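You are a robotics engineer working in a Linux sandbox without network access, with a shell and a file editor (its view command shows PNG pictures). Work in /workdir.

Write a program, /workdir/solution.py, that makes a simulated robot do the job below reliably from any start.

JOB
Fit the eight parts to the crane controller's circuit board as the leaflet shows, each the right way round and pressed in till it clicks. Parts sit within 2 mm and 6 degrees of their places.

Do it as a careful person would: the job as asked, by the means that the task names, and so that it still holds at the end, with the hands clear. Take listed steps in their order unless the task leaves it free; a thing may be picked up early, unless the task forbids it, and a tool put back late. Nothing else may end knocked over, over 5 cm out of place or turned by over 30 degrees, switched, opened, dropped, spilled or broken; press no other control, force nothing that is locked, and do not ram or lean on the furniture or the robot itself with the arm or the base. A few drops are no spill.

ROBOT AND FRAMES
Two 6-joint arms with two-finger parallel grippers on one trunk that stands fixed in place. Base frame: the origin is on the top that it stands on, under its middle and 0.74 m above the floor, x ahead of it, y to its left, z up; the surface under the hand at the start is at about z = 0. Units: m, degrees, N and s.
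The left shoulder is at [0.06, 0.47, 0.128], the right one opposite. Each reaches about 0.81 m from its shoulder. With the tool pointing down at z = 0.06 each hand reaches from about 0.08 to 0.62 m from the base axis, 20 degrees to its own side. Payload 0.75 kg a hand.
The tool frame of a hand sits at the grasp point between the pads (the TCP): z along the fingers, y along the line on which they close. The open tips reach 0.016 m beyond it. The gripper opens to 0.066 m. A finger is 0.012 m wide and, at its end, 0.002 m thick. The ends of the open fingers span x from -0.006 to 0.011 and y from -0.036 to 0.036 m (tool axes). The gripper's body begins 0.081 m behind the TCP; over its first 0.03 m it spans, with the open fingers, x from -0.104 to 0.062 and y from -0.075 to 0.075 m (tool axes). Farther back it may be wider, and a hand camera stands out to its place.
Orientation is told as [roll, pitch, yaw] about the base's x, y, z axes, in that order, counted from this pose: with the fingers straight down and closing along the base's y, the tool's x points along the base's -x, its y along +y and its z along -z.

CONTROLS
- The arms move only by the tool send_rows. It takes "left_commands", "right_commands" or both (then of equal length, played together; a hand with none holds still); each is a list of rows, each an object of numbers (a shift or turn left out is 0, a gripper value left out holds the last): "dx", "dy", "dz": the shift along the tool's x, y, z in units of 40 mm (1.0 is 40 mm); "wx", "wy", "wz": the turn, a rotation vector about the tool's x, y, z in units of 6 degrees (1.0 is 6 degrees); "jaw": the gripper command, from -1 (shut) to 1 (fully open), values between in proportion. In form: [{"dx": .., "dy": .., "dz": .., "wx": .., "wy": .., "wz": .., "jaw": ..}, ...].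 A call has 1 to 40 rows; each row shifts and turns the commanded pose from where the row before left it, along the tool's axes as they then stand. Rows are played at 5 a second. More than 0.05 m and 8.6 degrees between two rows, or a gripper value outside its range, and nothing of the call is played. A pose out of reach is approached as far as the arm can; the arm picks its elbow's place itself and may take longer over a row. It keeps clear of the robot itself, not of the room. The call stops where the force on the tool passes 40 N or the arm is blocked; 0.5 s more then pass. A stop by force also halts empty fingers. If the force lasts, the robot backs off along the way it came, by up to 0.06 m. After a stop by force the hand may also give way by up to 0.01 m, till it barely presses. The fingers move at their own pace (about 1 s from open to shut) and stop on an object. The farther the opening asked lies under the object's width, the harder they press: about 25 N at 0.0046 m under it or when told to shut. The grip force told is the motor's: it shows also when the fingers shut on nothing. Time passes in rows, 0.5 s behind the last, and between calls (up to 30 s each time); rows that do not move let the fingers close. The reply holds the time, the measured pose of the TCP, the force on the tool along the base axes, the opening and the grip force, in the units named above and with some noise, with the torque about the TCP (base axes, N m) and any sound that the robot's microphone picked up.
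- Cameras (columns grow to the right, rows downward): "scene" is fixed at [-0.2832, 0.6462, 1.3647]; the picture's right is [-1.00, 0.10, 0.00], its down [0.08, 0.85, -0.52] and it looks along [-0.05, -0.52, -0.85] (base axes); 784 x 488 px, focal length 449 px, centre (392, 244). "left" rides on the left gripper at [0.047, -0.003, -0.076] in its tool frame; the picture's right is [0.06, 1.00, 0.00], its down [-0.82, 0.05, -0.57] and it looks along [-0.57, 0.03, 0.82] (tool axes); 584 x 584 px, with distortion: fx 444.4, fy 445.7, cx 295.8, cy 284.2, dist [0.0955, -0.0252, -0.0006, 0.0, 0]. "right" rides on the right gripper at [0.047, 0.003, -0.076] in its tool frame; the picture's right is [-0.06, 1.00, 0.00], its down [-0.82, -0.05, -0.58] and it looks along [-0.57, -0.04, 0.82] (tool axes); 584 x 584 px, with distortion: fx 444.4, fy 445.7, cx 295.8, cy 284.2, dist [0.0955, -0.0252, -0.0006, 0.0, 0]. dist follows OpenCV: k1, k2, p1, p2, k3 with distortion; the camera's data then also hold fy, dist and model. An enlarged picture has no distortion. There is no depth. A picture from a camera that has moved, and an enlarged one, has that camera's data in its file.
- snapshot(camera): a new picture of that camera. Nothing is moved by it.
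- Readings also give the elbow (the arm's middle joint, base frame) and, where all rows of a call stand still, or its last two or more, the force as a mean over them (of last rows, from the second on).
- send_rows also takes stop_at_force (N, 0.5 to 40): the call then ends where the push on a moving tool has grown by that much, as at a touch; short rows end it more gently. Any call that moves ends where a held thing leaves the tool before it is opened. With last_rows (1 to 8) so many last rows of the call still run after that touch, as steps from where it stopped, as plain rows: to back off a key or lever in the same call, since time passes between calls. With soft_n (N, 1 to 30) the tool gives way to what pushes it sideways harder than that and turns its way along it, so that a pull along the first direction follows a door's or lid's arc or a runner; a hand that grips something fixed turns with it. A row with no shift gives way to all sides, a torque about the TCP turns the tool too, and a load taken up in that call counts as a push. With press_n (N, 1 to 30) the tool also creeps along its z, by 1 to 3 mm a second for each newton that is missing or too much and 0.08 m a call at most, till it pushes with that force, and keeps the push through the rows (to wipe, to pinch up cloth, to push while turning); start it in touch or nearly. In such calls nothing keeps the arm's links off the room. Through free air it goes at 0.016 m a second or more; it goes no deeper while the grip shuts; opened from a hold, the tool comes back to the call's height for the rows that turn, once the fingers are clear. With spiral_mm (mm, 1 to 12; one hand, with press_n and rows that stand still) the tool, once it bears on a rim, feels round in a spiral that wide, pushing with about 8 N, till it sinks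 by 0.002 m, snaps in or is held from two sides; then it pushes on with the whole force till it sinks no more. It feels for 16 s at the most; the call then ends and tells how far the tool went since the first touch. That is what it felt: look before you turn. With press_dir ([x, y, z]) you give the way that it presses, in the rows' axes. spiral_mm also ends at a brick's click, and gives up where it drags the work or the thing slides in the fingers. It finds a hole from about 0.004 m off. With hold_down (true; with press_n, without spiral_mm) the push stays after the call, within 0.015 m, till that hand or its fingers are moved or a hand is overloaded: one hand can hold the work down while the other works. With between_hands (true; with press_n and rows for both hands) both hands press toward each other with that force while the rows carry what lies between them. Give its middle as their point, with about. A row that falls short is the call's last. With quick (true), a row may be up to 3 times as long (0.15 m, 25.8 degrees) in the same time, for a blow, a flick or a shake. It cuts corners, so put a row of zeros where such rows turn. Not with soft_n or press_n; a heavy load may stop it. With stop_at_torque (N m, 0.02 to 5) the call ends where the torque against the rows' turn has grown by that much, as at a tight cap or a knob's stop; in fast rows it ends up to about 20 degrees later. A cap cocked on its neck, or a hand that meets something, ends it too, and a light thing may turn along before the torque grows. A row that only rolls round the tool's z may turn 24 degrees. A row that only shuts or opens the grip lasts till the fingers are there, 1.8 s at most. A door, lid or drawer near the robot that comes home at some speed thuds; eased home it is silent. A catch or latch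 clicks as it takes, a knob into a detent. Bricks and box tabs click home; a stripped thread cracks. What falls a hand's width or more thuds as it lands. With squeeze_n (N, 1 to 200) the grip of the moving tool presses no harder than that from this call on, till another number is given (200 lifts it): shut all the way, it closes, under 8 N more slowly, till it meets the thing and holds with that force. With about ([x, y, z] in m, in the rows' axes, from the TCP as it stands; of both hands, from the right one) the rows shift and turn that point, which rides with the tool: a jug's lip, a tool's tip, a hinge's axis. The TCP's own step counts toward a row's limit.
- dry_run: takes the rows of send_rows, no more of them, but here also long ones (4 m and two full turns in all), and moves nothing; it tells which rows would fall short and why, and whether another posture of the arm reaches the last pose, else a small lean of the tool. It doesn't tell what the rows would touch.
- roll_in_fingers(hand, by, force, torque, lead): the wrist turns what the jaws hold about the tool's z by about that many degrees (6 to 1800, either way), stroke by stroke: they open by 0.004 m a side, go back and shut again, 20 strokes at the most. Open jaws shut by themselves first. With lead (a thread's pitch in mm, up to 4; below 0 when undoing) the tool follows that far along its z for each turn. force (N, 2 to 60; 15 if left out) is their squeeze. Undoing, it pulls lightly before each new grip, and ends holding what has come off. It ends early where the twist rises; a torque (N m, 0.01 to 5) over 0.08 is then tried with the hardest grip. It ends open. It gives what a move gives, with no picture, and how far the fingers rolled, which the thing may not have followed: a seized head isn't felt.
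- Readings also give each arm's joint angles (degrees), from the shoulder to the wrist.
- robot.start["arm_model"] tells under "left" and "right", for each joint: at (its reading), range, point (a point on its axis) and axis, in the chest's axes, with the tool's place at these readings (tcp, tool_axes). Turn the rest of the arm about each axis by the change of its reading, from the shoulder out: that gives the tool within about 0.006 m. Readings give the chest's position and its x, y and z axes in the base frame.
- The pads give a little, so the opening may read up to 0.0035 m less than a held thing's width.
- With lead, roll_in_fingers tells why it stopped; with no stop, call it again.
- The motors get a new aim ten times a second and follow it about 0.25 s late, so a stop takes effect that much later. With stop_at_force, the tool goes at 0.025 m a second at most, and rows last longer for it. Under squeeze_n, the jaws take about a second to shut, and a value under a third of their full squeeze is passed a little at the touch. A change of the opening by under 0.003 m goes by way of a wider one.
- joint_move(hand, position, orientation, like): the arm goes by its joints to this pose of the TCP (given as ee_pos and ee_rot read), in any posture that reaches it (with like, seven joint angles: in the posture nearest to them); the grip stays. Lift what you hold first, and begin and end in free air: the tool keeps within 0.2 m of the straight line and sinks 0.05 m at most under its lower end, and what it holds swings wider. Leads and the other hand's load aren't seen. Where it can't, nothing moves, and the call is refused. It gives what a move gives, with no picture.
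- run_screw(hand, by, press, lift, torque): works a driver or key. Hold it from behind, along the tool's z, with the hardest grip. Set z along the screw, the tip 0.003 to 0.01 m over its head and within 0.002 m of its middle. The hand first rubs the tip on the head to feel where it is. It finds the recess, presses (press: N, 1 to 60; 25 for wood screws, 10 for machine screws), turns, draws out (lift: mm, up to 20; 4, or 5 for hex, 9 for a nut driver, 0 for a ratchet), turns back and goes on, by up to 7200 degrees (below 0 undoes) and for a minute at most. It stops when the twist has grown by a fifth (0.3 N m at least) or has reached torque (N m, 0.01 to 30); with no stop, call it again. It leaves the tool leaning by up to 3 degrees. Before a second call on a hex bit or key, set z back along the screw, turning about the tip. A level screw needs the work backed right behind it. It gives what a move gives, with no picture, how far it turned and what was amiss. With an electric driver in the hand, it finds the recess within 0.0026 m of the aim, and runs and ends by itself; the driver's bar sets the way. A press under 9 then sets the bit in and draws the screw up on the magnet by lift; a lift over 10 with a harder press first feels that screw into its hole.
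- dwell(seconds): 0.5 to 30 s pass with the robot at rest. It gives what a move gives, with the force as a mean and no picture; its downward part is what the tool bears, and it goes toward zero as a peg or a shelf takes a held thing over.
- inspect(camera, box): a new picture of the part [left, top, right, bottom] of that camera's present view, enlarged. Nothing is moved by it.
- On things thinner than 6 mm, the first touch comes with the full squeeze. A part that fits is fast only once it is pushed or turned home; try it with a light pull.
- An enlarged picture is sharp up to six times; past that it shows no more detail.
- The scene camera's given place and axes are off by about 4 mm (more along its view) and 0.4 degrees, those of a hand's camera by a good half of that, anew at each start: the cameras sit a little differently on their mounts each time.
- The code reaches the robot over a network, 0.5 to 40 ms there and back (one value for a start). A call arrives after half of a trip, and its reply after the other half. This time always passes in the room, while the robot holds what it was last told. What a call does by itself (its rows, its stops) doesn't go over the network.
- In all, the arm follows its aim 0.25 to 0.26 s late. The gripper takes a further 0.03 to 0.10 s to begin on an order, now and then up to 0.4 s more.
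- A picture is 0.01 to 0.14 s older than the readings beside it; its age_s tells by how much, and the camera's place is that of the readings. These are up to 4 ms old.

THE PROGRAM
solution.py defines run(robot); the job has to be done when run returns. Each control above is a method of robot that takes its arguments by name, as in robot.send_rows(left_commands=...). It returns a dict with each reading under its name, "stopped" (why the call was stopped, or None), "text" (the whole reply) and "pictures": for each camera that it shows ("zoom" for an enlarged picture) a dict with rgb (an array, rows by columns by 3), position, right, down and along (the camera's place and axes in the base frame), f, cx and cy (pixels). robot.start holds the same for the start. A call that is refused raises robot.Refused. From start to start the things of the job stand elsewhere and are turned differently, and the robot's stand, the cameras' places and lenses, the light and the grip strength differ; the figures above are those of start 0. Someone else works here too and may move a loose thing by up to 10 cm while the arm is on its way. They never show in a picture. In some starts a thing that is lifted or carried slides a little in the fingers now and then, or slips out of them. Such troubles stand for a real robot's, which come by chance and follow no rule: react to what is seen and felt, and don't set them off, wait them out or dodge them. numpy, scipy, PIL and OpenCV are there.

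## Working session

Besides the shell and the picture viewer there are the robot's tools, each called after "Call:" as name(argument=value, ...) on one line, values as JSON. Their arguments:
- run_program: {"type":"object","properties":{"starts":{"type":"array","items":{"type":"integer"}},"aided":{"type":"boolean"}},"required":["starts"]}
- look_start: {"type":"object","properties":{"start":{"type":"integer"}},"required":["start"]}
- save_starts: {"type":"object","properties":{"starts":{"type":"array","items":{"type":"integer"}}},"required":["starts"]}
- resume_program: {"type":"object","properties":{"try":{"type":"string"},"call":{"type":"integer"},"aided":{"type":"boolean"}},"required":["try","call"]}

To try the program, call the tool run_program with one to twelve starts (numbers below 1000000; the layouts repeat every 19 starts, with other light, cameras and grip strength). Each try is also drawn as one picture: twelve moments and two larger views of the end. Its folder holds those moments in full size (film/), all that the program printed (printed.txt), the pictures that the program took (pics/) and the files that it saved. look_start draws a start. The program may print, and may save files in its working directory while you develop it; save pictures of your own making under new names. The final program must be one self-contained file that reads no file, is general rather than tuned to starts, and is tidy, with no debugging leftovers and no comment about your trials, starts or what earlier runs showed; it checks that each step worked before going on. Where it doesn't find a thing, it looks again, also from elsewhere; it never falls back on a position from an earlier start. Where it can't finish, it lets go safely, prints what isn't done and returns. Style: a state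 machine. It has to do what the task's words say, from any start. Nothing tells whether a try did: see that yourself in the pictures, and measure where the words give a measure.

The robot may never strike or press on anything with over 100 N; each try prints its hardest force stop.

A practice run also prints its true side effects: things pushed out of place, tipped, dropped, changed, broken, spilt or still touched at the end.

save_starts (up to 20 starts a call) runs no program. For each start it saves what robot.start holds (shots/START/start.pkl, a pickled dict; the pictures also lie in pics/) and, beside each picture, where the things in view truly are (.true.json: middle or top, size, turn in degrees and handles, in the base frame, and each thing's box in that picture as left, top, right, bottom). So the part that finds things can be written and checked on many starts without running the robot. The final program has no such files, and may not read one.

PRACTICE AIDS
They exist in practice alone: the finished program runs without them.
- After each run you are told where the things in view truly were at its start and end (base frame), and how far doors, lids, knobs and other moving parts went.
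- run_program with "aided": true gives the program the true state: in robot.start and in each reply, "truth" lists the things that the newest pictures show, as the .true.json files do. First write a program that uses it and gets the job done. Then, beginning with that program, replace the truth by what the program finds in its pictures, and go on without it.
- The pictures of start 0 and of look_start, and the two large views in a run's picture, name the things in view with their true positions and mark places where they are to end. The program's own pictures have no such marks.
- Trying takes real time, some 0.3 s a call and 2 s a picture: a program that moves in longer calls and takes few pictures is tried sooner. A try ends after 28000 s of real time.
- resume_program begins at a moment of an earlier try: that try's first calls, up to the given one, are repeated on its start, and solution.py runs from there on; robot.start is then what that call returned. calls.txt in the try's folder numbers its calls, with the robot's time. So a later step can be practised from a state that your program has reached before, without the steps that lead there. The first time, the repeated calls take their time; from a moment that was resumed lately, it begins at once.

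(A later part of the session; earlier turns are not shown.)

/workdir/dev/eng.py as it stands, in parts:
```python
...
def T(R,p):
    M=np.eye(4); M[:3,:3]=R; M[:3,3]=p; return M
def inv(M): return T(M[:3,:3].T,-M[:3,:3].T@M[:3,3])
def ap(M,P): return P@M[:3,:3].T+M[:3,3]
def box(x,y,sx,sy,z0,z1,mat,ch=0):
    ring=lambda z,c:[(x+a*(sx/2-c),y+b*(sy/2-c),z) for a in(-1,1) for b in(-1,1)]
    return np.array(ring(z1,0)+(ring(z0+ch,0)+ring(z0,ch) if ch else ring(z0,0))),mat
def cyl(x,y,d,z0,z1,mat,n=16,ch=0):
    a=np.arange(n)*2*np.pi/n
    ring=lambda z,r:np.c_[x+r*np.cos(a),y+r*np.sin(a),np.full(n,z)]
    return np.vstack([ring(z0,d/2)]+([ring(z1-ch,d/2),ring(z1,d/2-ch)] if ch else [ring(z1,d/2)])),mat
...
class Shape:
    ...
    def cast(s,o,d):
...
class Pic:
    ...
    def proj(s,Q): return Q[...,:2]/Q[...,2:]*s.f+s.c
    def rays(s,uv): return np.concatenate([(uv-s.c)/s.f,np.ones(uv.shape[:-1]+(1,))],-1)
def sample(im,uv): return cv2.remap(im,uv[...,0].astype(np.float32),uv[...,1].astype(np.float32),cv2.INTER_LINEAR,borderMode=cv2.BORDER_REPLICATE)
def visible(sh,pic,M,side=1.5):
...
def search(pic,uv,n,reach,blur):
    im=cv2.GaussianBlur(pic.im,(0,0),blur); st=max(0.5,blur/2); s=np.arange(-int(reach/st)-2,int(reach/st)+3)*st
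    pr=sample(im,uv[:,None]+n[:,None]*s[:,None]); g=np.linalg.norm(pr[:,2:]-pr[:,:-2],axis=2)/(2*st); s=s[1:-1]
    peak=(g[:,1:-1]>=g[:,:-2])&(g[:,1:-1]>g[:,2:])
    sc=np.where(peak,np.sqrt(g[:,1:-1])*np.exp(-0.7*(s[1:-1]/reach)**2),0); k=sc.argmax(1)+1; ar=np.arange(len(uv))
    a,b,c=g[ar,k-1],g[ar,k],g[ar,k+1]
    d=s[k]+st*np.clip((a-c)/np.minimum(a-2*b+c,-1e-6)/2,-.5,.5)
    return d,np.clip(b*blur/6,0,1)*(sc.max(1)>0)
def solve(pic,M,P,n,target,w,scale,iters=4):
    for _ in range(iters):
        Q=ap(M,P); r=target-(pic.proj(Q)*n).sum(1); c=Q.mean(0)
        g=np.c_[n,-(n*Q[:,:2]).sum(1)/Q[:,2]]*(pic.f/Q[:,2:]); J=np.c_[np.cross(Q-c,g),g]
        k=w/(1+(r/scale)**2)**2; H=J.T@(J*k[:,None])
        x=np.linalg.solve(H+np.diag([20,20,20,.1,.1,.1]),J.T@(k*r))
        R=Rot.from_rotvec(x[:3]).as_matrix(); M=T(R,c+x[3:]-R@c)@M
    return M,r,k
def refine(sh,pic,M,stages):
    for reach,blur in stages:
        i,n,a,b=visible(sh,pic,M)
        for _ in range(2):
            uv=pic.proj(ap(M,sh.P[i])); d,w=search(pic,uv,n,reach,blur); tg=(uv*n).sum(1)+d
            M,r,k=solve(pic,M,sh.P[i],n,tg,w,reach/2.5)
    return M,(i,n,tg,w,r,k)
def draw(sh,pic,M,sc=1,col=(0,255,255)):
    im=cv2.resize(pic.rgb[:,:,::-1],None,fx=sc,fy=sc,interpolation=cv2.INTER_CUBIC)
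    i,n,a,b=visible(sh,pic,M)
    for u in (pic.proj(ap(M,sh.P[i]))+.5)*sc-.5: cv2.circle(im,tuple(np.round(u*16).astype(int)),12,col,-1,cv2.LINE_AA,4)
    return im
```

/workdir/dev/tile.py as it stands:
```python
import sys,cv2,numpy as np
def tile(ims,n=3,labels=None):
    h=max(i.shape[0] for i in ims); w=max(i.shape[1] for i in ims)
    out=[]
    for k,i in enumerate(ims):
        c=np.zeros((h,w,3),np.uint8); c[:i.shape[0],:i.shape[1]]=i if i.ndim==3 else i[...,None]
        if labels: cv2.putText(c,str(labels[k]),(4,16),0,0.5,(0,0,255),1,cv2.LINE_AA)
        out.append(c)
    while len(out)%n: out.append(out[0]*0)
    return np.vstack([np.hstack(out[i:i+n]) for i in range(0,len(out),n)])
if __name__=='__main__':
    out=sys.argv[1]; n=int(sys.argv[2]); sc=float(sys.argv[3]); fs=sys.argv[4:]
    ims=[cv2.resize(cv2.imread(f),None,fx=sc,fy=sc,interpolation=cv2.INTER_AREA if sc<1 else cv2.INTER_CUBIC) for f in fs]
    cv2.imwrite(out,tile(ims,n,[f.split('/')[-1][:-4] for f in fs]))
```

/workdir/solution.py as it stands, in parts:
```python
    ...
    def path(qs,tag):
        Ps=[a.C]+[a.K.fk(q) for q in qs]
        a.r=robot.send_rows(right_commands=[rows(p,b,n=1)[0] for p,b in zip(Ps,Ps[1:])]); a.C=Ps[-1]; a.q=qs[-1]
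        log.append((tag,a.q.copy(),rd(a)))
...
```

View /workdir/v/a.png

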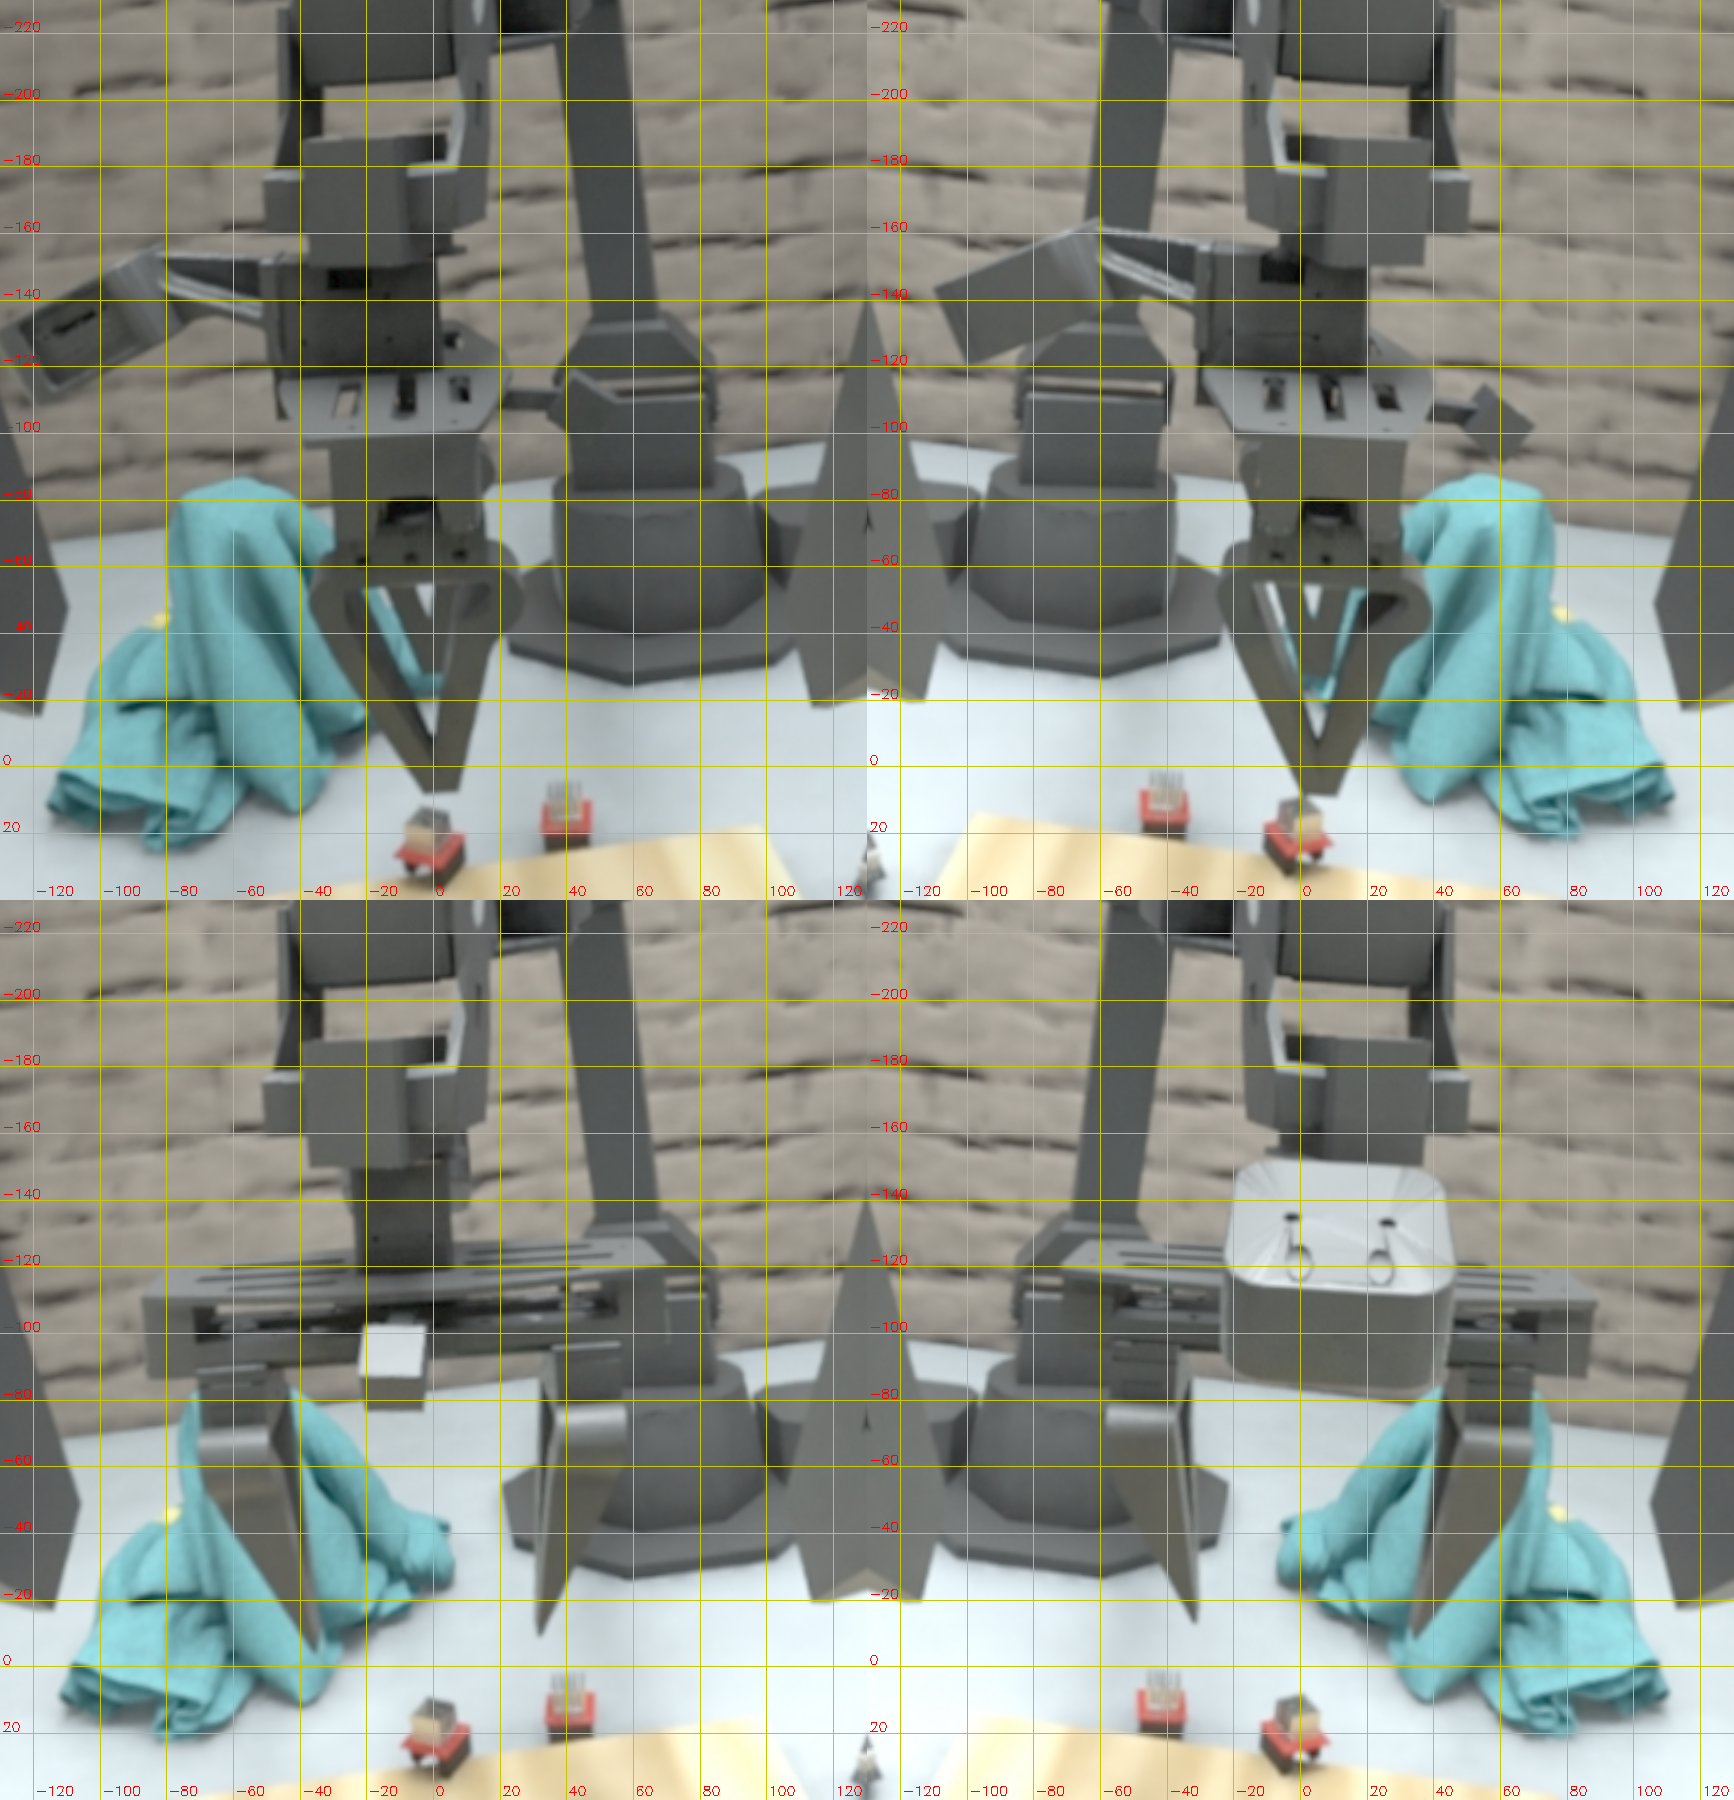

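```bash
cd /workdir && cat > dev/parts.py <<'EOF'
from eng import *
class O:
    def __init__(s,d): s.__dict__.update(d)
def pins(o): return [box(0,o.r,o.l1,o.w,0,o.h,'black',o.ch),box(0,-o.r,o.l2,o.w,0,o.h,'black',o.ch)]
def processor(p):
    o=O(p); z=o.h+o.t
    return pins(o)+[box(0,0,o.sx,o.sy,o.h,z,'blue'),box(o.ax,0,o.al,o.aw,z,o.az,'metal'),box(o.bx,0,o.bl,o.bl,z,o.bz,'black'),box(o.ux,0,o.ul,o.uw,z,o.uz,'metal')]
def driver(p):
    o=O(p); z=o.h+o.t
    return pins(o)+[box(0,0,o.sx,o.sy,o.h,z,'red'),box(0,0,4*o.fp+o.ft,o.fw,z,o.bz,'metal')]+[box(k*o.fp,0,o.ft,o.fw,o.bz,o.top,'metal') for k in range(-2,3)]
def display(p):
    o=O(p); z=o.h+o.t
    return pins(o)+[box(0,0,o.sx,o.sy,o.h,z,'black'),box(o.ax,o.ay,o.al,o.aw,z,o.az,'metal'),box(o.ax,o.ay,o.fl,o.fw,o.az,o.az+.2,'black')]
def relay(p):
    o=O(p)
    return pins(o)+[box(0,0,o.sx,o.sy,o.h,o.top,'orange')]
def plug(p):
    o=O(p)
    return [box(0,0,o.bx,o.by,0,o.h,'green',o.ch),box((o.bx/2+o.kx)/2,0,o.kx-o.bx/2,o.ky,o.kz,o.h,'green'),box(o.cx,0,o.sx,o.sy,o.h,o.top,'green')]+[cyl(o.x,k*o.p,o.d,o.top,o.top+o.sh,'metal',8) for k in(-1.5,-.5,.5,1.5)]+[box(o.cx+o.sx/2+.1,k*o.p,.2,o.hw,o.h0,o.h1,'black') for k in(-1.5,-.5,.5,1.5)]
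def fuse(p):
    o=O(p)
    return [box(0,0,o.bx,o.by,0,o.h,'rose',o.ch),box(0,0,o.sx,o.sy,o.h,o.top,'metal'),box(0,0,o.wx,o.wy,o.top,o.top+.3,'wire')]
def knob(p):
    o=O(p)
    return [cyl(0,0,o.d,0,o.h,'yellow',24),cyl(0,0,o.cd,o.h,o.top,'black',16),cyl(0,0,o.hd,-.05,0,'hole',12)]
B=dict(processor=(processor,dict(r=10.5,l1=40,l2=26,w=5,h=10,ch=1.2,t=1.6,sx=52,sy=26,ax=8,al=18,aw=15,az=14.4,bx=-9.5,bl=6,bz=12.6,ux=-22.5,ul=7,uw=7.5,uz=15.5),['sx']),
 driver=(driver,dict(r=8.5,l1=20,l2=10,w=5,h=10,ch=1.2,t=1.6,sx=22,sy=22,fp=3.2,ft=1.2,fw=14,bz=14,top=24),['sy']),
 display=(display,dict(r=10.5,l1=26,l2=16,w=5,h=10,ch=1.2,t=1.6,sx=34,sy=26,ax=0,ay=0,al=30,aw=17,az=19.6,fl=28.5,fw=15.5),['sx']),
 relay=(relay,dict(r=7,l1=14,l2=8,w=5,h=9,ch=1.2,sx=17,sy=21,top=27),['sy']),
 plug=(plug,dict(bx=9,by=20,h=8,ch=1,kx=6.7,ky=4.6,kz=.5,cx=.5,sx=15,sy=22,top=21.5,x=-1.5,p=5,d=3.4,sh=.5,hw=3,h0=10.5,h1=16),['sy']),
 fuse=(fuse,dict(bx=12,by=15,h=20.5,ch=1,sx=13,sy=16,top=22,wx=1.8,wy=9),['sy']),
 knob=(knob,dict(d=19.6,h=14.5,cd=15,top=15,hd=6.6),['d']))
NAMES={'processor module':'processor','display module':'display','motor driver':'driver','relay':'relay','terminal plug':'plug','cartridge fuse':'fuse','speed knob':'knob'}
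EOF
cat > dev/fit.py <<'EOF'
from eng import *
# hue (deg), hue tolerance, saturation range, value range
TINT=dict(blue=(224,14,.35,.95,.12,1),red=(2,10,.4,1,.15,1),orange=(29,6,.66,1,.25,1),green=(124,14,.35,.85,.12,1),rose=(352,10,.35,.75,.2,.95),
  yellow=(43,6,.66,1,.25,1),hole=(36,10,.66,1,.1,.7),black=(0,180,0,.35,0,.24),metal=(40,180,0,.35,.3,1),wire=(40,180,0,.3,.25,1))
def hsv(im):
    h=cv2.cvtColor(im/255,cv2.COLOR_RGB2HSV); h[...,1]*=h[...,2]/(h[...,2]+.04)*1.04; return h
def tint_cost(H,t):
    h,s,v=H[...,0],H[...,1],H[...,2]; out=lambda x,a,b:np.maximum(np.maximum(a-x,x-b),0)
    dh=np.radians(np.maximum(np.abs((h-t[0]+180)%360-180)-t[1],0))*s
    k=v/(v+.1)
    d=((dh*k/.07)**2+(out(s,t[2],t[3])*k/.07)**2+(out(np.sqrt(v),t[4]**.5,t[5]**.5)/.045)**2)
    return d/(1+d)
class Costs:
    def __init__(s,pic,mats,centre,radius):
        H=hsv(cv2.GaussianBlur(pic.im,(0,0),1.0)); s.map={m:tint_cost(H,TINT[m]) for m in mats}
        if 'metal' in s.map: s.map['metal']=.15+.5*s.map['metal']
        if 'wire' in s.map: s.map['wire']=s.map['metal']
        a=np.arange(0,2*np.pi,.05); uv=centre+np.stack([np.cos(a),np.sin(a)],1)[:,None]*(radius*np.array([1.15,1.3,1.5]))[:,None]
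        uv=np.clip(uv,2,np.array(pic.mask.shape[::-1])-3); ring=sample(pic.im,uv)[sample(pic.mask,uv)>0]
        own=np.min([tint_cost(hsv(ring[None]),TINT[m])[0] for m in mats if m not in('metal','wire')],0)
        ring=ring[own>.5] if (own>.5).sum()>20 else ring
        cv2.setRNGSeed(1); _,lab,cen=cv2.kmeans(ring,5,None,(cv2.TERM_CRITERIA_MAX_ITER,10,0),1,cv2.KMEANS_PP_CENTERS)
        s.map['bg']=np.min([tint_cost(H,(h,4+2/(sa+.02),sa-.05,sa+.1,max(.5*v,.2),v*1.2)) for k,(h,sa,v) in enumerate(hsv(cen[None])[0]) if (lab==k).mean()>.04],0)
        s.map['bg']=np.minimum(s.map['bg'],.8)
        for m in s.map.values(): m[pic.mask==0]=.5
def align(a,b):
    v=np.cross(a,b); n=np.linalg.norm(v); return Rot.from_rotvec(v/max(n,1e-9)*np.arctan2(n,a@b)).as_matrix()
Z=np.array([0,0,1.])
class Part(Shape):
    def __init__(s,solids):
        super().__init__(solids,1.0); s.centre=(s.V.min(0)+s.V.max(0))/2; s.radius=np.linalg.norm(s.V-s.centre,axis=1).max(); s.mats=sorted(set(s.mat)); s.tpl=None
        s.sure=[m for m in s.mats if m not in('metal','wire')]
    def templates(s,n=260,g=30):
        if s.tpl is None:
            k=np.arange(n)+.5; z=1-2*k/n; a=k*np.pi*(3-5**.5); dirs=np.c_[np.sqrt(1-z*z)*np.cos(a),np.sqrt(1-z*z)*np.sin(a),z]
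            ax=((np.arange(g)+.5)/g*2-1)*s.radius*1.15; grid=np.dstack(np.meshgrid(ax,ax)).reshape(-1,2); Rs=[];L=[];off=[]
            idx=np.array([s.mats.index(m) for m in s.mat]+[-1]); sure=np.array([m in s.sure for m in s.mat]+[False])
            for d in dirs:
                R=align(d,Z); o=s.centre-d*150
                h=s.cast(o,np.c_[grid,np.full(len(grid),150)]@R)[1]; c=grid[sure[h]].mean(0)
                h=s.cast(o,np.c_[grid+c,np.full(len(grid),150)]@R)[1]
                Rs.append(R); off.append(c); L.append((idx[h]==np.arange(len(s.mats))[:,None]).ravel())
            s.tpl=np.array(Rs),np.array(off),np.array(L,np.float32),grid
        return s.tpl
def coarse(part,pic,costs,centre,dist,keep=14):
    Rs,off,L,grid=part.templates(); ray=pic.rays(centre); ray/=np.linalg.norm(ray); A=align(Z,ray); cell=(grid[1,0]-grid[0,0])
    gain=[cv2.GaussianBlur(costs.map['bg']-costs.map[m],(0,0),.4*cell*pic.f/dist) for m in part.mats]
    cand=[(a,np.array([x,y])*cell*1.3) for a in np.radians(np.arange(0,360,10)) for x in(-1,0,1) for y in(-1,0,1)]
    rz=lambda a:np.array([[np.cos(a),-np.sin(a),0],[np.sin(a),np.cos(a),0],[0,0,1]])
    uv=np.array([pic.proj(np.c_[grid+d,np.full(len(grid),dist)]@(A@rz(a)).T) for a,d in cand])
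    S=L@np.hstack([sample(g,uv) for g in gain]).T
    S=S.reshape(len(Rs),36,9); sh=S.argmax(2); S=S.max(2); out=[]
    for k in np.argsort(-S.ravel())[:1500]:
        i,j=divmod(k,36); a,d=cand[j*9+sh[i,j]]; B=A@rz(a); R=B@Rs[i]
        if all(part_angle(part,R,M[:3,:3])>30 for M in out):
            out.append(T(R,B@np.r_[d-off[i],dist]-R@part.centre))
            if len(out)==keep: break
    return out
def part_angle(part,A,B):
    D=A.T@B
    if 'yellow' in part.mats: return np.degrees(np.arccos(np.clip(D[2,2],-1,1)))
    tr=np.trace(D)
    if 'rose' in part.mats: tr=max(tr,2*D[2,2]-tr)
    return np.degrees(np.arccos(np.clip((tr-1)/2,-1,1)))
def region_refine(part,pic,costs,M,reaches):
    names=list(costs.map); stack=[costs.map[m] for m in names]
    for reach in reaches:
        px=pic.f/ap(M,part.centre)[2]; i,n,a,b=visible(part,pic,M,.25*px); k=a!=b; i,n,a,b=i[k],n[k],a[k],b[k]
        if len(i)<10: break
        s=np.linspace(-1,1,20)*reach*px; uv=pic.proj(ap(M,part.P[i])); pts=uv[:,None]+n[:,None]*s[:,None]
        pr=np.array([sample(m,pts) for m in stack]); ar=np.arange(len(i)); ia=[names.index(m) for m in a]; ib=[names.index(m) for m in b]
        c=np.cumsum(pr[ia,ar]-pr[ib,ar],1)[:,:-1]; mid=(s[1:]+s[:-1])/2
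        p=np.exp(-1.5*(c-c.min(1,keepdims=True))-(mid/reach/px)**2); p/=p.sum(1,keepdims=True); d=p@mid; var=p@mid**2-d*d
        w=1/(1+var/(.15*reach*px)**2)*(np.abs(d)<.85*reach*px)
        M=solve(pic,M,part.P[i],n,(uv*n).sum(1)+d,w,reach*px*.7,3)[0]
    return M
def score(part,pic,costs,M):
    c=ap(M,part.centre); px=pic.f/c[2]; ax=np.linspace(-1,1,64)*part.radius*1.05*px; uv=np.dstack(np.meshgrid(ax,ax))+pic.proj(c)
    h=part.cast(inv(M)[:3,3],pic.rays(uv.reshape(-1,2))@M[:3,:3])[1].reshape(64,64); bg=sample(costs.map['bg'],uv); mat=np.array(part.mat+['bg'])[h]
    area=sum(((bg-sample(costs.map[m],uv))*(mat==m)).sum() for m in part.mats)*(ax[1]-ax[0])**2
    i,n,a,b=visible(part,pic,M,.25*px); uv=pic.proj(ap(M,part.P[i])); d,w=search(pic,uv,n,.6*px,max(.7,.12*px))
    good=w*np.exp(-(d/max(.7,.2*px))**2)
    return area,good.sum(),good.mean() if len(good) else 0
def blob_centre(part,pic,costs,centre,dist):
    r=part.radius*pic.f/dist
    fg=(costs.map['bg']-np.min([costs.map[m] for m in part.sure],0)>.25).astype(np.uint8); v,u=np.nonzero(cv2.morphologyEx(fg,cv2.MORPH_OPEN,np.ones((3,3))))
    P=np.c_[u,v]
    for k in(1.6,1.3,1.2,1.1,1.1):
        near=np.linalg.norm(P-centre,axis=1)<r*k
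        if near.sum()<10: return None
        centre=P[near].mean(0)
    return centre
def locate(part,pic,centre,dist):
    r=part.radius*pic.f/dist
    for _ in range(2):
        costs=Costs(pic,part.mats,centre,r); centre=blob_centre(part,pic,costs,centre,dist)
        if centre is None: return []
    px=pic.f/dist; out=[]
    for M in coarse(part,pic,costs,centre,dist):
        M=region_refine(part,pic,costs,M,(3,2.5,2,1.5,1))
        if any(part_angle(part,M[:3,:3],o[2][:3,:3])<6 for o in out): continue
        M1=refine(part,pic,M,[(max(2,1*px),max(.7,.2*px)),(max(1.5,.5*px),max(.7,.12*px))])[0]
        a,e,q=score(part,pic,costs,M1); out.append((a/px**2+e*q*.5,M1,M,a/px**2,e,q))
    return sorted(out,key=lambda o:-o[0])
EOF
cat > dev/p1.py <<'EOF'
import sys; sys.path.insert(0,'/workdir/dev')
import pickle,time
from fit import *
from parts import *
from tile import tile
P={k:Part(f(p)) for k,(f,p,_) in B.items()}
ims=[];res=[]
for run in['005_start0','005_start1','005_start7']:
  for e in pickle.load(open(f'runs/{run}/log.pkl','rb')):
    name=NAMES[e['t']['name']]; part=P[name]; pic=Pic(e['zoom']); c=ap(inv(pic.cam),np.array(e['t']['centre'])*1000); t=time.time()
    o=locate(part,pic,np.array([292,250.]),np.linalg.norm(c))
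    if not o: continue
    M=o[0][1]; W=pic.cam@M; alt=[a for a in o if part_angle(part,a[1][:3,:3],M[:3,:3])>20]
    print(len(ims),name,e['t']['tilt'],e['t']['yaw'],'-> %.0f %.0f'%(np.degrees(np.arccos(W[2,2])),np.degrees(np.arctan2(W[1,0],W[0,0]))),'s %.0f (%.0f %.0f %.2f) alt %.0f'%(o[0][0],*o[0][3:],alt[0][0] if alt else 0),'%.1fs'%(time.time()-t))
    ims.append(cv2.resize(draw(part,pic,M),(220,220),interpolation=cv2.INTER_AREA)); res.append((name,e,M))
cv2.imwrite('v/a.png',tile(ims,8,list(range(len(ims))))); pickle.dump(res,open('v/pfit.pkl','wb'))
EOF
python3 dev/p1.py
```

```text
0 processor 0 -180.0 -> 5 -180 s 638 (536 327 0.62) alt 308 0.7s
1 processor 0 -180.0 -> 5 -179 s 760 (711 223 0.44) alt 563 0.5s
2 processor 0 -180.0 -> 5 -179 s 491 (454 195 0.37) alt 341 0.5s
3 processor 0 -180.0 -> 23 -177 s 609 (545 234 0.55) alt 435 0.5s
4 driver 0 -158.0 -> 6 -157 s 240 (116 347 0.71) alt 214 0.8s
5 driver 0 -158.0 -> 13 -163 s 221 (182 187 0.42) alt 197 0.6s
6 driver 0 -158.0 -> 3 -156 s 246 (124 344 0.71) alt 214 0.6s
7 driver 0 -158.0 -> 7 -156 s 256 (175 286 0.56) alt 178 0.5s
8 driver 0 -158.0 -> 5 -156 s 336 (195 322 0.88) alt 336 0.5s
9 driver 180 -38.0 -> 174 -37 s 361 (289 196 0.73) alt 287 0.5s
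10 driver 180 -38.0 -> 175 -35 s 381 (313 223 0.61) alt 235 0.5s
11 driver 180 -38.0 -> 174 -37 s 247 (173 233 0.64) alt 95 0.6s
12 driver 180 -38.0 -> 177 -37 s 335 (270 203 0.64) alt 275 0.5s
13 driver 180 -38.0 -> 177 -37 s 347 (280 178 0.76) alt 343 0.5s
14 display 0 -148.0 -> 28 -149 s 244 (214 177 0.34) alt 218 0.6s
15 display 0 -148.0 -> 6 -146 s 159 (115 206 0.42) alt 130 0.5s
16 display 0 -148.0 -> 8 -146 s 497 (432 245 0.53) alt 473 0.5s
17 display 0 -148.0 -> 117 37 s 383 (330 148 0.71) alt 364 0.5s
18 relay 90 41.0 -> 92 122 s 543 (499 146 0.60) alt 507 0.5s
19 relay 90 41.0 -> 89 -16 s 474 (405 192 0.72) alt 420 0.4s
20 relay 90 41.0 -> 90 98 s 447 (376 174 0.82) alt 418 0.4s
21 relay 90 41.0 -> 89 49 s 426 (357 181 0.76) alt 392 0.5s
22 plug 0 -90.0 -> 1 -85 s 290 (242 147 0.65) alt 247 0.8s
23 plug 0 -90.0 -> 14 -87 s 284 (254 112 0.52) alt 265 0.6s
24 plug 0 -90.0 -> 1 -85 s 424 (358 218 0.61) alt 335 0.6s
25 plug 0 -90.0 -> 4 -86 s 367 (306 166 0.73) alt 296 0.6s
26 plug 0 -90.0 -> 4 -85 s 398 (321 230 0.67) alt 301 0.5s
27 fuse 0 -172.0 -> 3 -168 s 328 (246 188 0.87) alt 222 0.5s
28 fuse 0 -172.0 -> 4 -167 s 335 (265 173 0.81) alt 254 0.4s
29 fuse 0 -172.0 -> 13 -73 s 125 (110 83 0.36) alt 124 0.4s
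30 fuse 0 -172.0 -> 3 -167 s 221 (169 139 0.75) alt 132 0.3s
31 knob 180 -21.0 -> 177 147 s 356 (315 130 0.64) alt 315 0.4s
32 knob 180 -21.0 -> 175 178 s 364 (319 135 0.67) alt 322 0.3s
33 processor 180 -68.0 -> 173 -71 s 738 (620 310 0.76) alt 589 0.4s
34 processor 180 -68.0 -> 173 -73 s 887 (806 270 0.60) alt 632 0.4s
35 processor 180 -68.0 -> 174 -75 s 856 (762 289 0.65) alt 626 0.4s
36 processor 180 -68.0 -> 175 -71 s 803 (686 312 0.75) alt 683 0.4s
37 processor 180 -68.0 -> 161 -70 s 881 (839 149 0.57) alt 844 0.4s
38 knob 90 -85.0 -> 100 -96 s 252 (236 79 0.41) alt 242 0.4s
39 knob 90 -85.0 -> 114 138 s 253 (235 88 0.42) alt 250 0.4s
40 knob 90 -85.0 -> 90 90 s 228 (209 82 0.46) alt 222 0.4s
41 knob 90 -85.0 -> 91 -89 s 230 (203 94 0.56) alt 224 0.3s
42 knob 90 -85.0 -> 74 61 s 228 (200 98 0.57) alt 226 0.3s
43 knob 90 -85.0 -> 95 -112 s 265 (197 173 0.80) alt 197 0.3s
44 display 180 -37.0 -> 177 -40 s 458 (399 187 0.63) alt 400 0.4s
45 display 180 -37.0 -> 162 -46 s 534 (510 113 0.41) alt 500 0.4s
46 display 180 -37.0 -> 162 -125 s 460 (449 82 0.26) alt 450 0.4s
47 display 180 -37.0 -> 155 52 s 612 (597 92 0.34) alt 609 0.3s
48 display 180 -37.0 -> 143 141 s 319 (272 173 0.54) alt 318 0.4s
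49 driver 109 -154.0 -> 107 -156 s 297 (249 173 0.54) alt 236 0.4s
50 driver 109 -154.0 -> 106 -161 s 422 (348 207 0.72) alt 324 0.4s
51 driver 109 -154.0 -> 107 -162 s 428 (361 224 0.60) alt 288 0.4s
52 driver 109 -154.0 -> 89 122 s 40 (17 131 0.35) alt 6 0.5s
53 driver 109 146.0 -> 108 128 s 259 (217 167 0.51) alt 208 0.4s
54 driver 109 146.0 -> 109 136 s 439 (361 227 0.69) alt 313 0.4s
55 driver 109 146.0 -> 107 136 s 373 (297 226 0.68) alt 241 0.4s
56 driver 109 146.0 -> 105 133 s 47 (13 123 0.55) alt -5 0.5s
57 driver 109 146.0 -> 109 139 s 246 (140 287 0.74) alt 104 0.5s/workdir/dev/fit.py:40: RuntimeWarning: Mean of empty slice.
  h=s.cast(o,np.c_[grid,np.full(len(grid),150)]@R)[1]; c=grid[sure[h]].mean(0)
numpy/_core/_methods.py:136: RuntimeWarning: invalid value encountered in divide
  ret = um.true_divide(
```

```bash
cd /workdir && ls dev v runs && wc -l dev/*.py && cat dev/kin.py
```

```text
dev:
__pycache__
an1.py
an2.py
b1.py
b2.py
b3.py
b4.py
ba.py
cam.py
eng.py
fit.py
k1.py
kin.py
p1.py
parts.py
showlog.py
tile.py

runs:
002_start0
003_start0
004_start0
005_start0
005_start1
005_start7
006_start1
007_start1

v:
a.png
b.png
bfit.pkl
bfit2.pkl
pfit.pkl
r1.png
rect0.png
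s1.png
vias.npy
x20.npy
   20 dev/an1.py
   16 dev/an2.py
   22 dev/b1.py
   12 dev/b2.py
   47 dev/b3.py
   10 dev/b4.py
   21 dev/ba.py
    7 dev/cam.py
   91 dev/eng.py
  104 dev/fit.py
   22 dev/k1.py
   90 dev/kin.py
   16 dev/p1.py
   33 dev/parts.py
    6 dev/showlog.py
   14 dev/tile.py
  531 total
import numpy as np
from scipy.spatial.transform import Rotation as Rot
R0=np.diag([-1.,1,-1])
def rmat(rpy): return Rot.from_euler('xyz',rpy,degrees=True).as_matrix()@R0
def rpy_of(R): return Rot.from_matrix(R@R0).as_euler('xyz',degrees=True)
def T(R,p):
    M=np.eye(4); M[:3,:3]=R; M[:3,3]=p; return M
def pose(r,h): return T(rmat(r[h+'_ee_rot']),r[h+'_ee_pos'])
IDX=[0,1,3,4,5,6]
def joints(r,h): return np.radians(np.array(r[h+'_joint angles'])[IDX])
class Kin:
    def __init__(s,start,h):
        m=start['arm_model'][h]
        s.q0=np.radians(np.array(m['at'])[IDX]); s.pt=np.array(m['point'])[IDX]+[0,0,0.128]; ax=np.array(m['axis'])[IDX]; s.ax=ax/np.linalg.norm(ax,axis=1)[:,None]
        u,_,v=np.linalg.svd(np.array(m['tool_axes']).T)
        s.M=T(u@v,np.array(m['tcp'])+[0,0,0.128])
    def fk(s,q,jac=False):
        A=np.eye(4); P=[];W=[]
        for i in range(6):
            P.append(A[:3,:3]@s.pt[i]+A[:3,3]); W.append(A[:3,:3]@s.ax[i])
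            R=Rot.from_rotvec(s.ax[i]*(q[i]-s.q0[i])).as_matrix()
            A=A@T(R,s.pt[i]-R@s.pt[i])
        A=A@s.M
        if not jac: return A
        P=np.array(P);W=np.array(W)
        return A,np.vstack([np.cross(W,A[:3,3]-P).T,W.T])
    def ik(s,M,q):
        q=np.array(q,float)
        for _ in range(50):
            A,J=s.fk(q,True)
            e=np.r_[M[:3,3]-A[:3,3],Rot.from_matrix(M[:3,:3]@A[:3,:3].T).as_rotvec()]
            if np.abs(e).max()<1e-7: break
            d=np.linalg.solve(J.T@J+1e-7*np.eye(6),J.T@e); q+=d*min(1,0.3/np.abs(d).max())
        return q
def rows(A,B,jaw=None,step=0.03,ang=7,n=None):
    p,R,p1,R1=A[:3,3],A[:3,:3],B[:3,3],B[:3,:3]
    rv=Rot.from_matrix(R.T@R1).as_rotvec()
    n=n or max(1,int(np.ceil(max(np.linalg.norm(p1-p)/step,np.degrees(np.linalg.norm(rv))/ang))))
    out=[];Rc=R
    for i in range(n):
        d=Rc.T@((p1-p)/n)/0.04; w=np.degrees(rv/n)/6
        row=dict(dx=d[0],dy=d[1],dz=d[2],wx=w[0],wy=w[1],wz=w[2])
        row={k:float(v) for k,v in row.items()}
        if jaw is not None: row['jaw']=jaw
        out.append(row); Rc=Rc@Rot.from_rotvec(rv/n).as_matrix()
    return out

LO=np.radians([-175,-104,2,-175,-105,-175]); HI=np.radians([175,70,178,175,126,175])
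def inv(M):
    return T(M[:3,:3].T,-M[:3,:3].T@M[:3,3])
def Rz(a): return Rot.from_euler('z',a,degrees=True).as_matrix()
def Ry(a): return Rot.from_euler('y',a,degrees=True).as_matrix()
def Rx(a): return Rot.from_euler('x',a,degrees=True).as_matrix()
def campose(p):
    R=np.array([p['right'],p['down'],p['along']]).T; u,_,v=np.linalg.svd(R)
    return T(u@v,p['position'])
class Arm:
    def __init__(s,robot,h):
        s.robot=robot; s.h=h; s.K=Kin(robot.start,h); s.r=robot.start; s.C=pose(s.r,h); s.q=s.K.ik(s.C,joints(s.r,h))
        s.X=inv(s.C)@campose(robot.start['pictures'][h]); s.sg=1 if h=='left' else -1
    def solve(s,M):
        w=M[:3,3]-0.2*M[:3,2]; az=np.arctan2(w[1]-0.47*s.sg,w[0]-0.06)
        yaw=np.arctan2(-M[0,1],M[1,1])
        q=np.array([-s.sg*az,0.2,1.4,0,1.5,0.]); q[5]=s.sg*((yaw-az+np.pi)%(2*np.pi)-np.pi)
        q=s.K.ik(M,q); q=(q+np.pi)%(2*np.pi)-np.pi
        ok=np.abs(s.K.fk(q)-M).max()<1e-4 and (q>LO+0.05).all() and (q<HI-0.05).all() and q[2]>0.2 and q[4]>0.3 and abs(q[3])<1.7
        return q if ok else None
    def goq(s,q1,jaw=None,extra=0,**kw):
        n=1
        while True:
            Ps=[s.C]+[s.K.fk(s.q+(q1-s.q)*(i+1)/n) for i in range(n)]
            rr=[rows(a,b,jaw,n=1)[0] for a,b in zip(Ps,Ps[1:])]
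            if max(np.hypot(np.hypot(r['dx'],r['dy']),r['dz']) for r in rr)<1.0 and max(np.hypot(np.hypot(r['wx'],r['wy']),r['wz']) for r in rr)<1.35: break
            n+=1
        rr+=[{}]*extra
        for i in range(0,len(rr),40):
            s.r=s.robot.send_rows(**{s.h+'_commands':rr[i:i+40]},**kw)
            if s.r['stopped']: print('STOPPED',s.r['stopped'])
        s.q=q1; s.C=Ps[-1]
    def go(s,M,**kw):
        q=s.solve(M)
        if q is None: return False
        s.goq(q,**kw); return True
    def line(s,M,jaw=None,step=0.03,ang=7,n=None,extra=0,**kw):
        s.r=s.robot.send_rows(**{s.h+'_commands':rows(s.C,M,jaw,step,ang,n)+[{}]*extra},**kw); s.C=M.copy(); s.q=s.K.ik(M,s.q)
        if s.r['stopped']: print('STOPPED',s.r['stopped'])
    def lookpose(s,p,yaw,pitch,d,v=-0.25):
        R=Rz(yaw)@Ry(pitch)@R0; ray=np.array([0,v,1.]); ray/=np.linalg.norm(ray)
        c=np.array(p)-R@s.X[:3,:3]@ray*d
        return T(R,c-R@s.X[:3,3])
```

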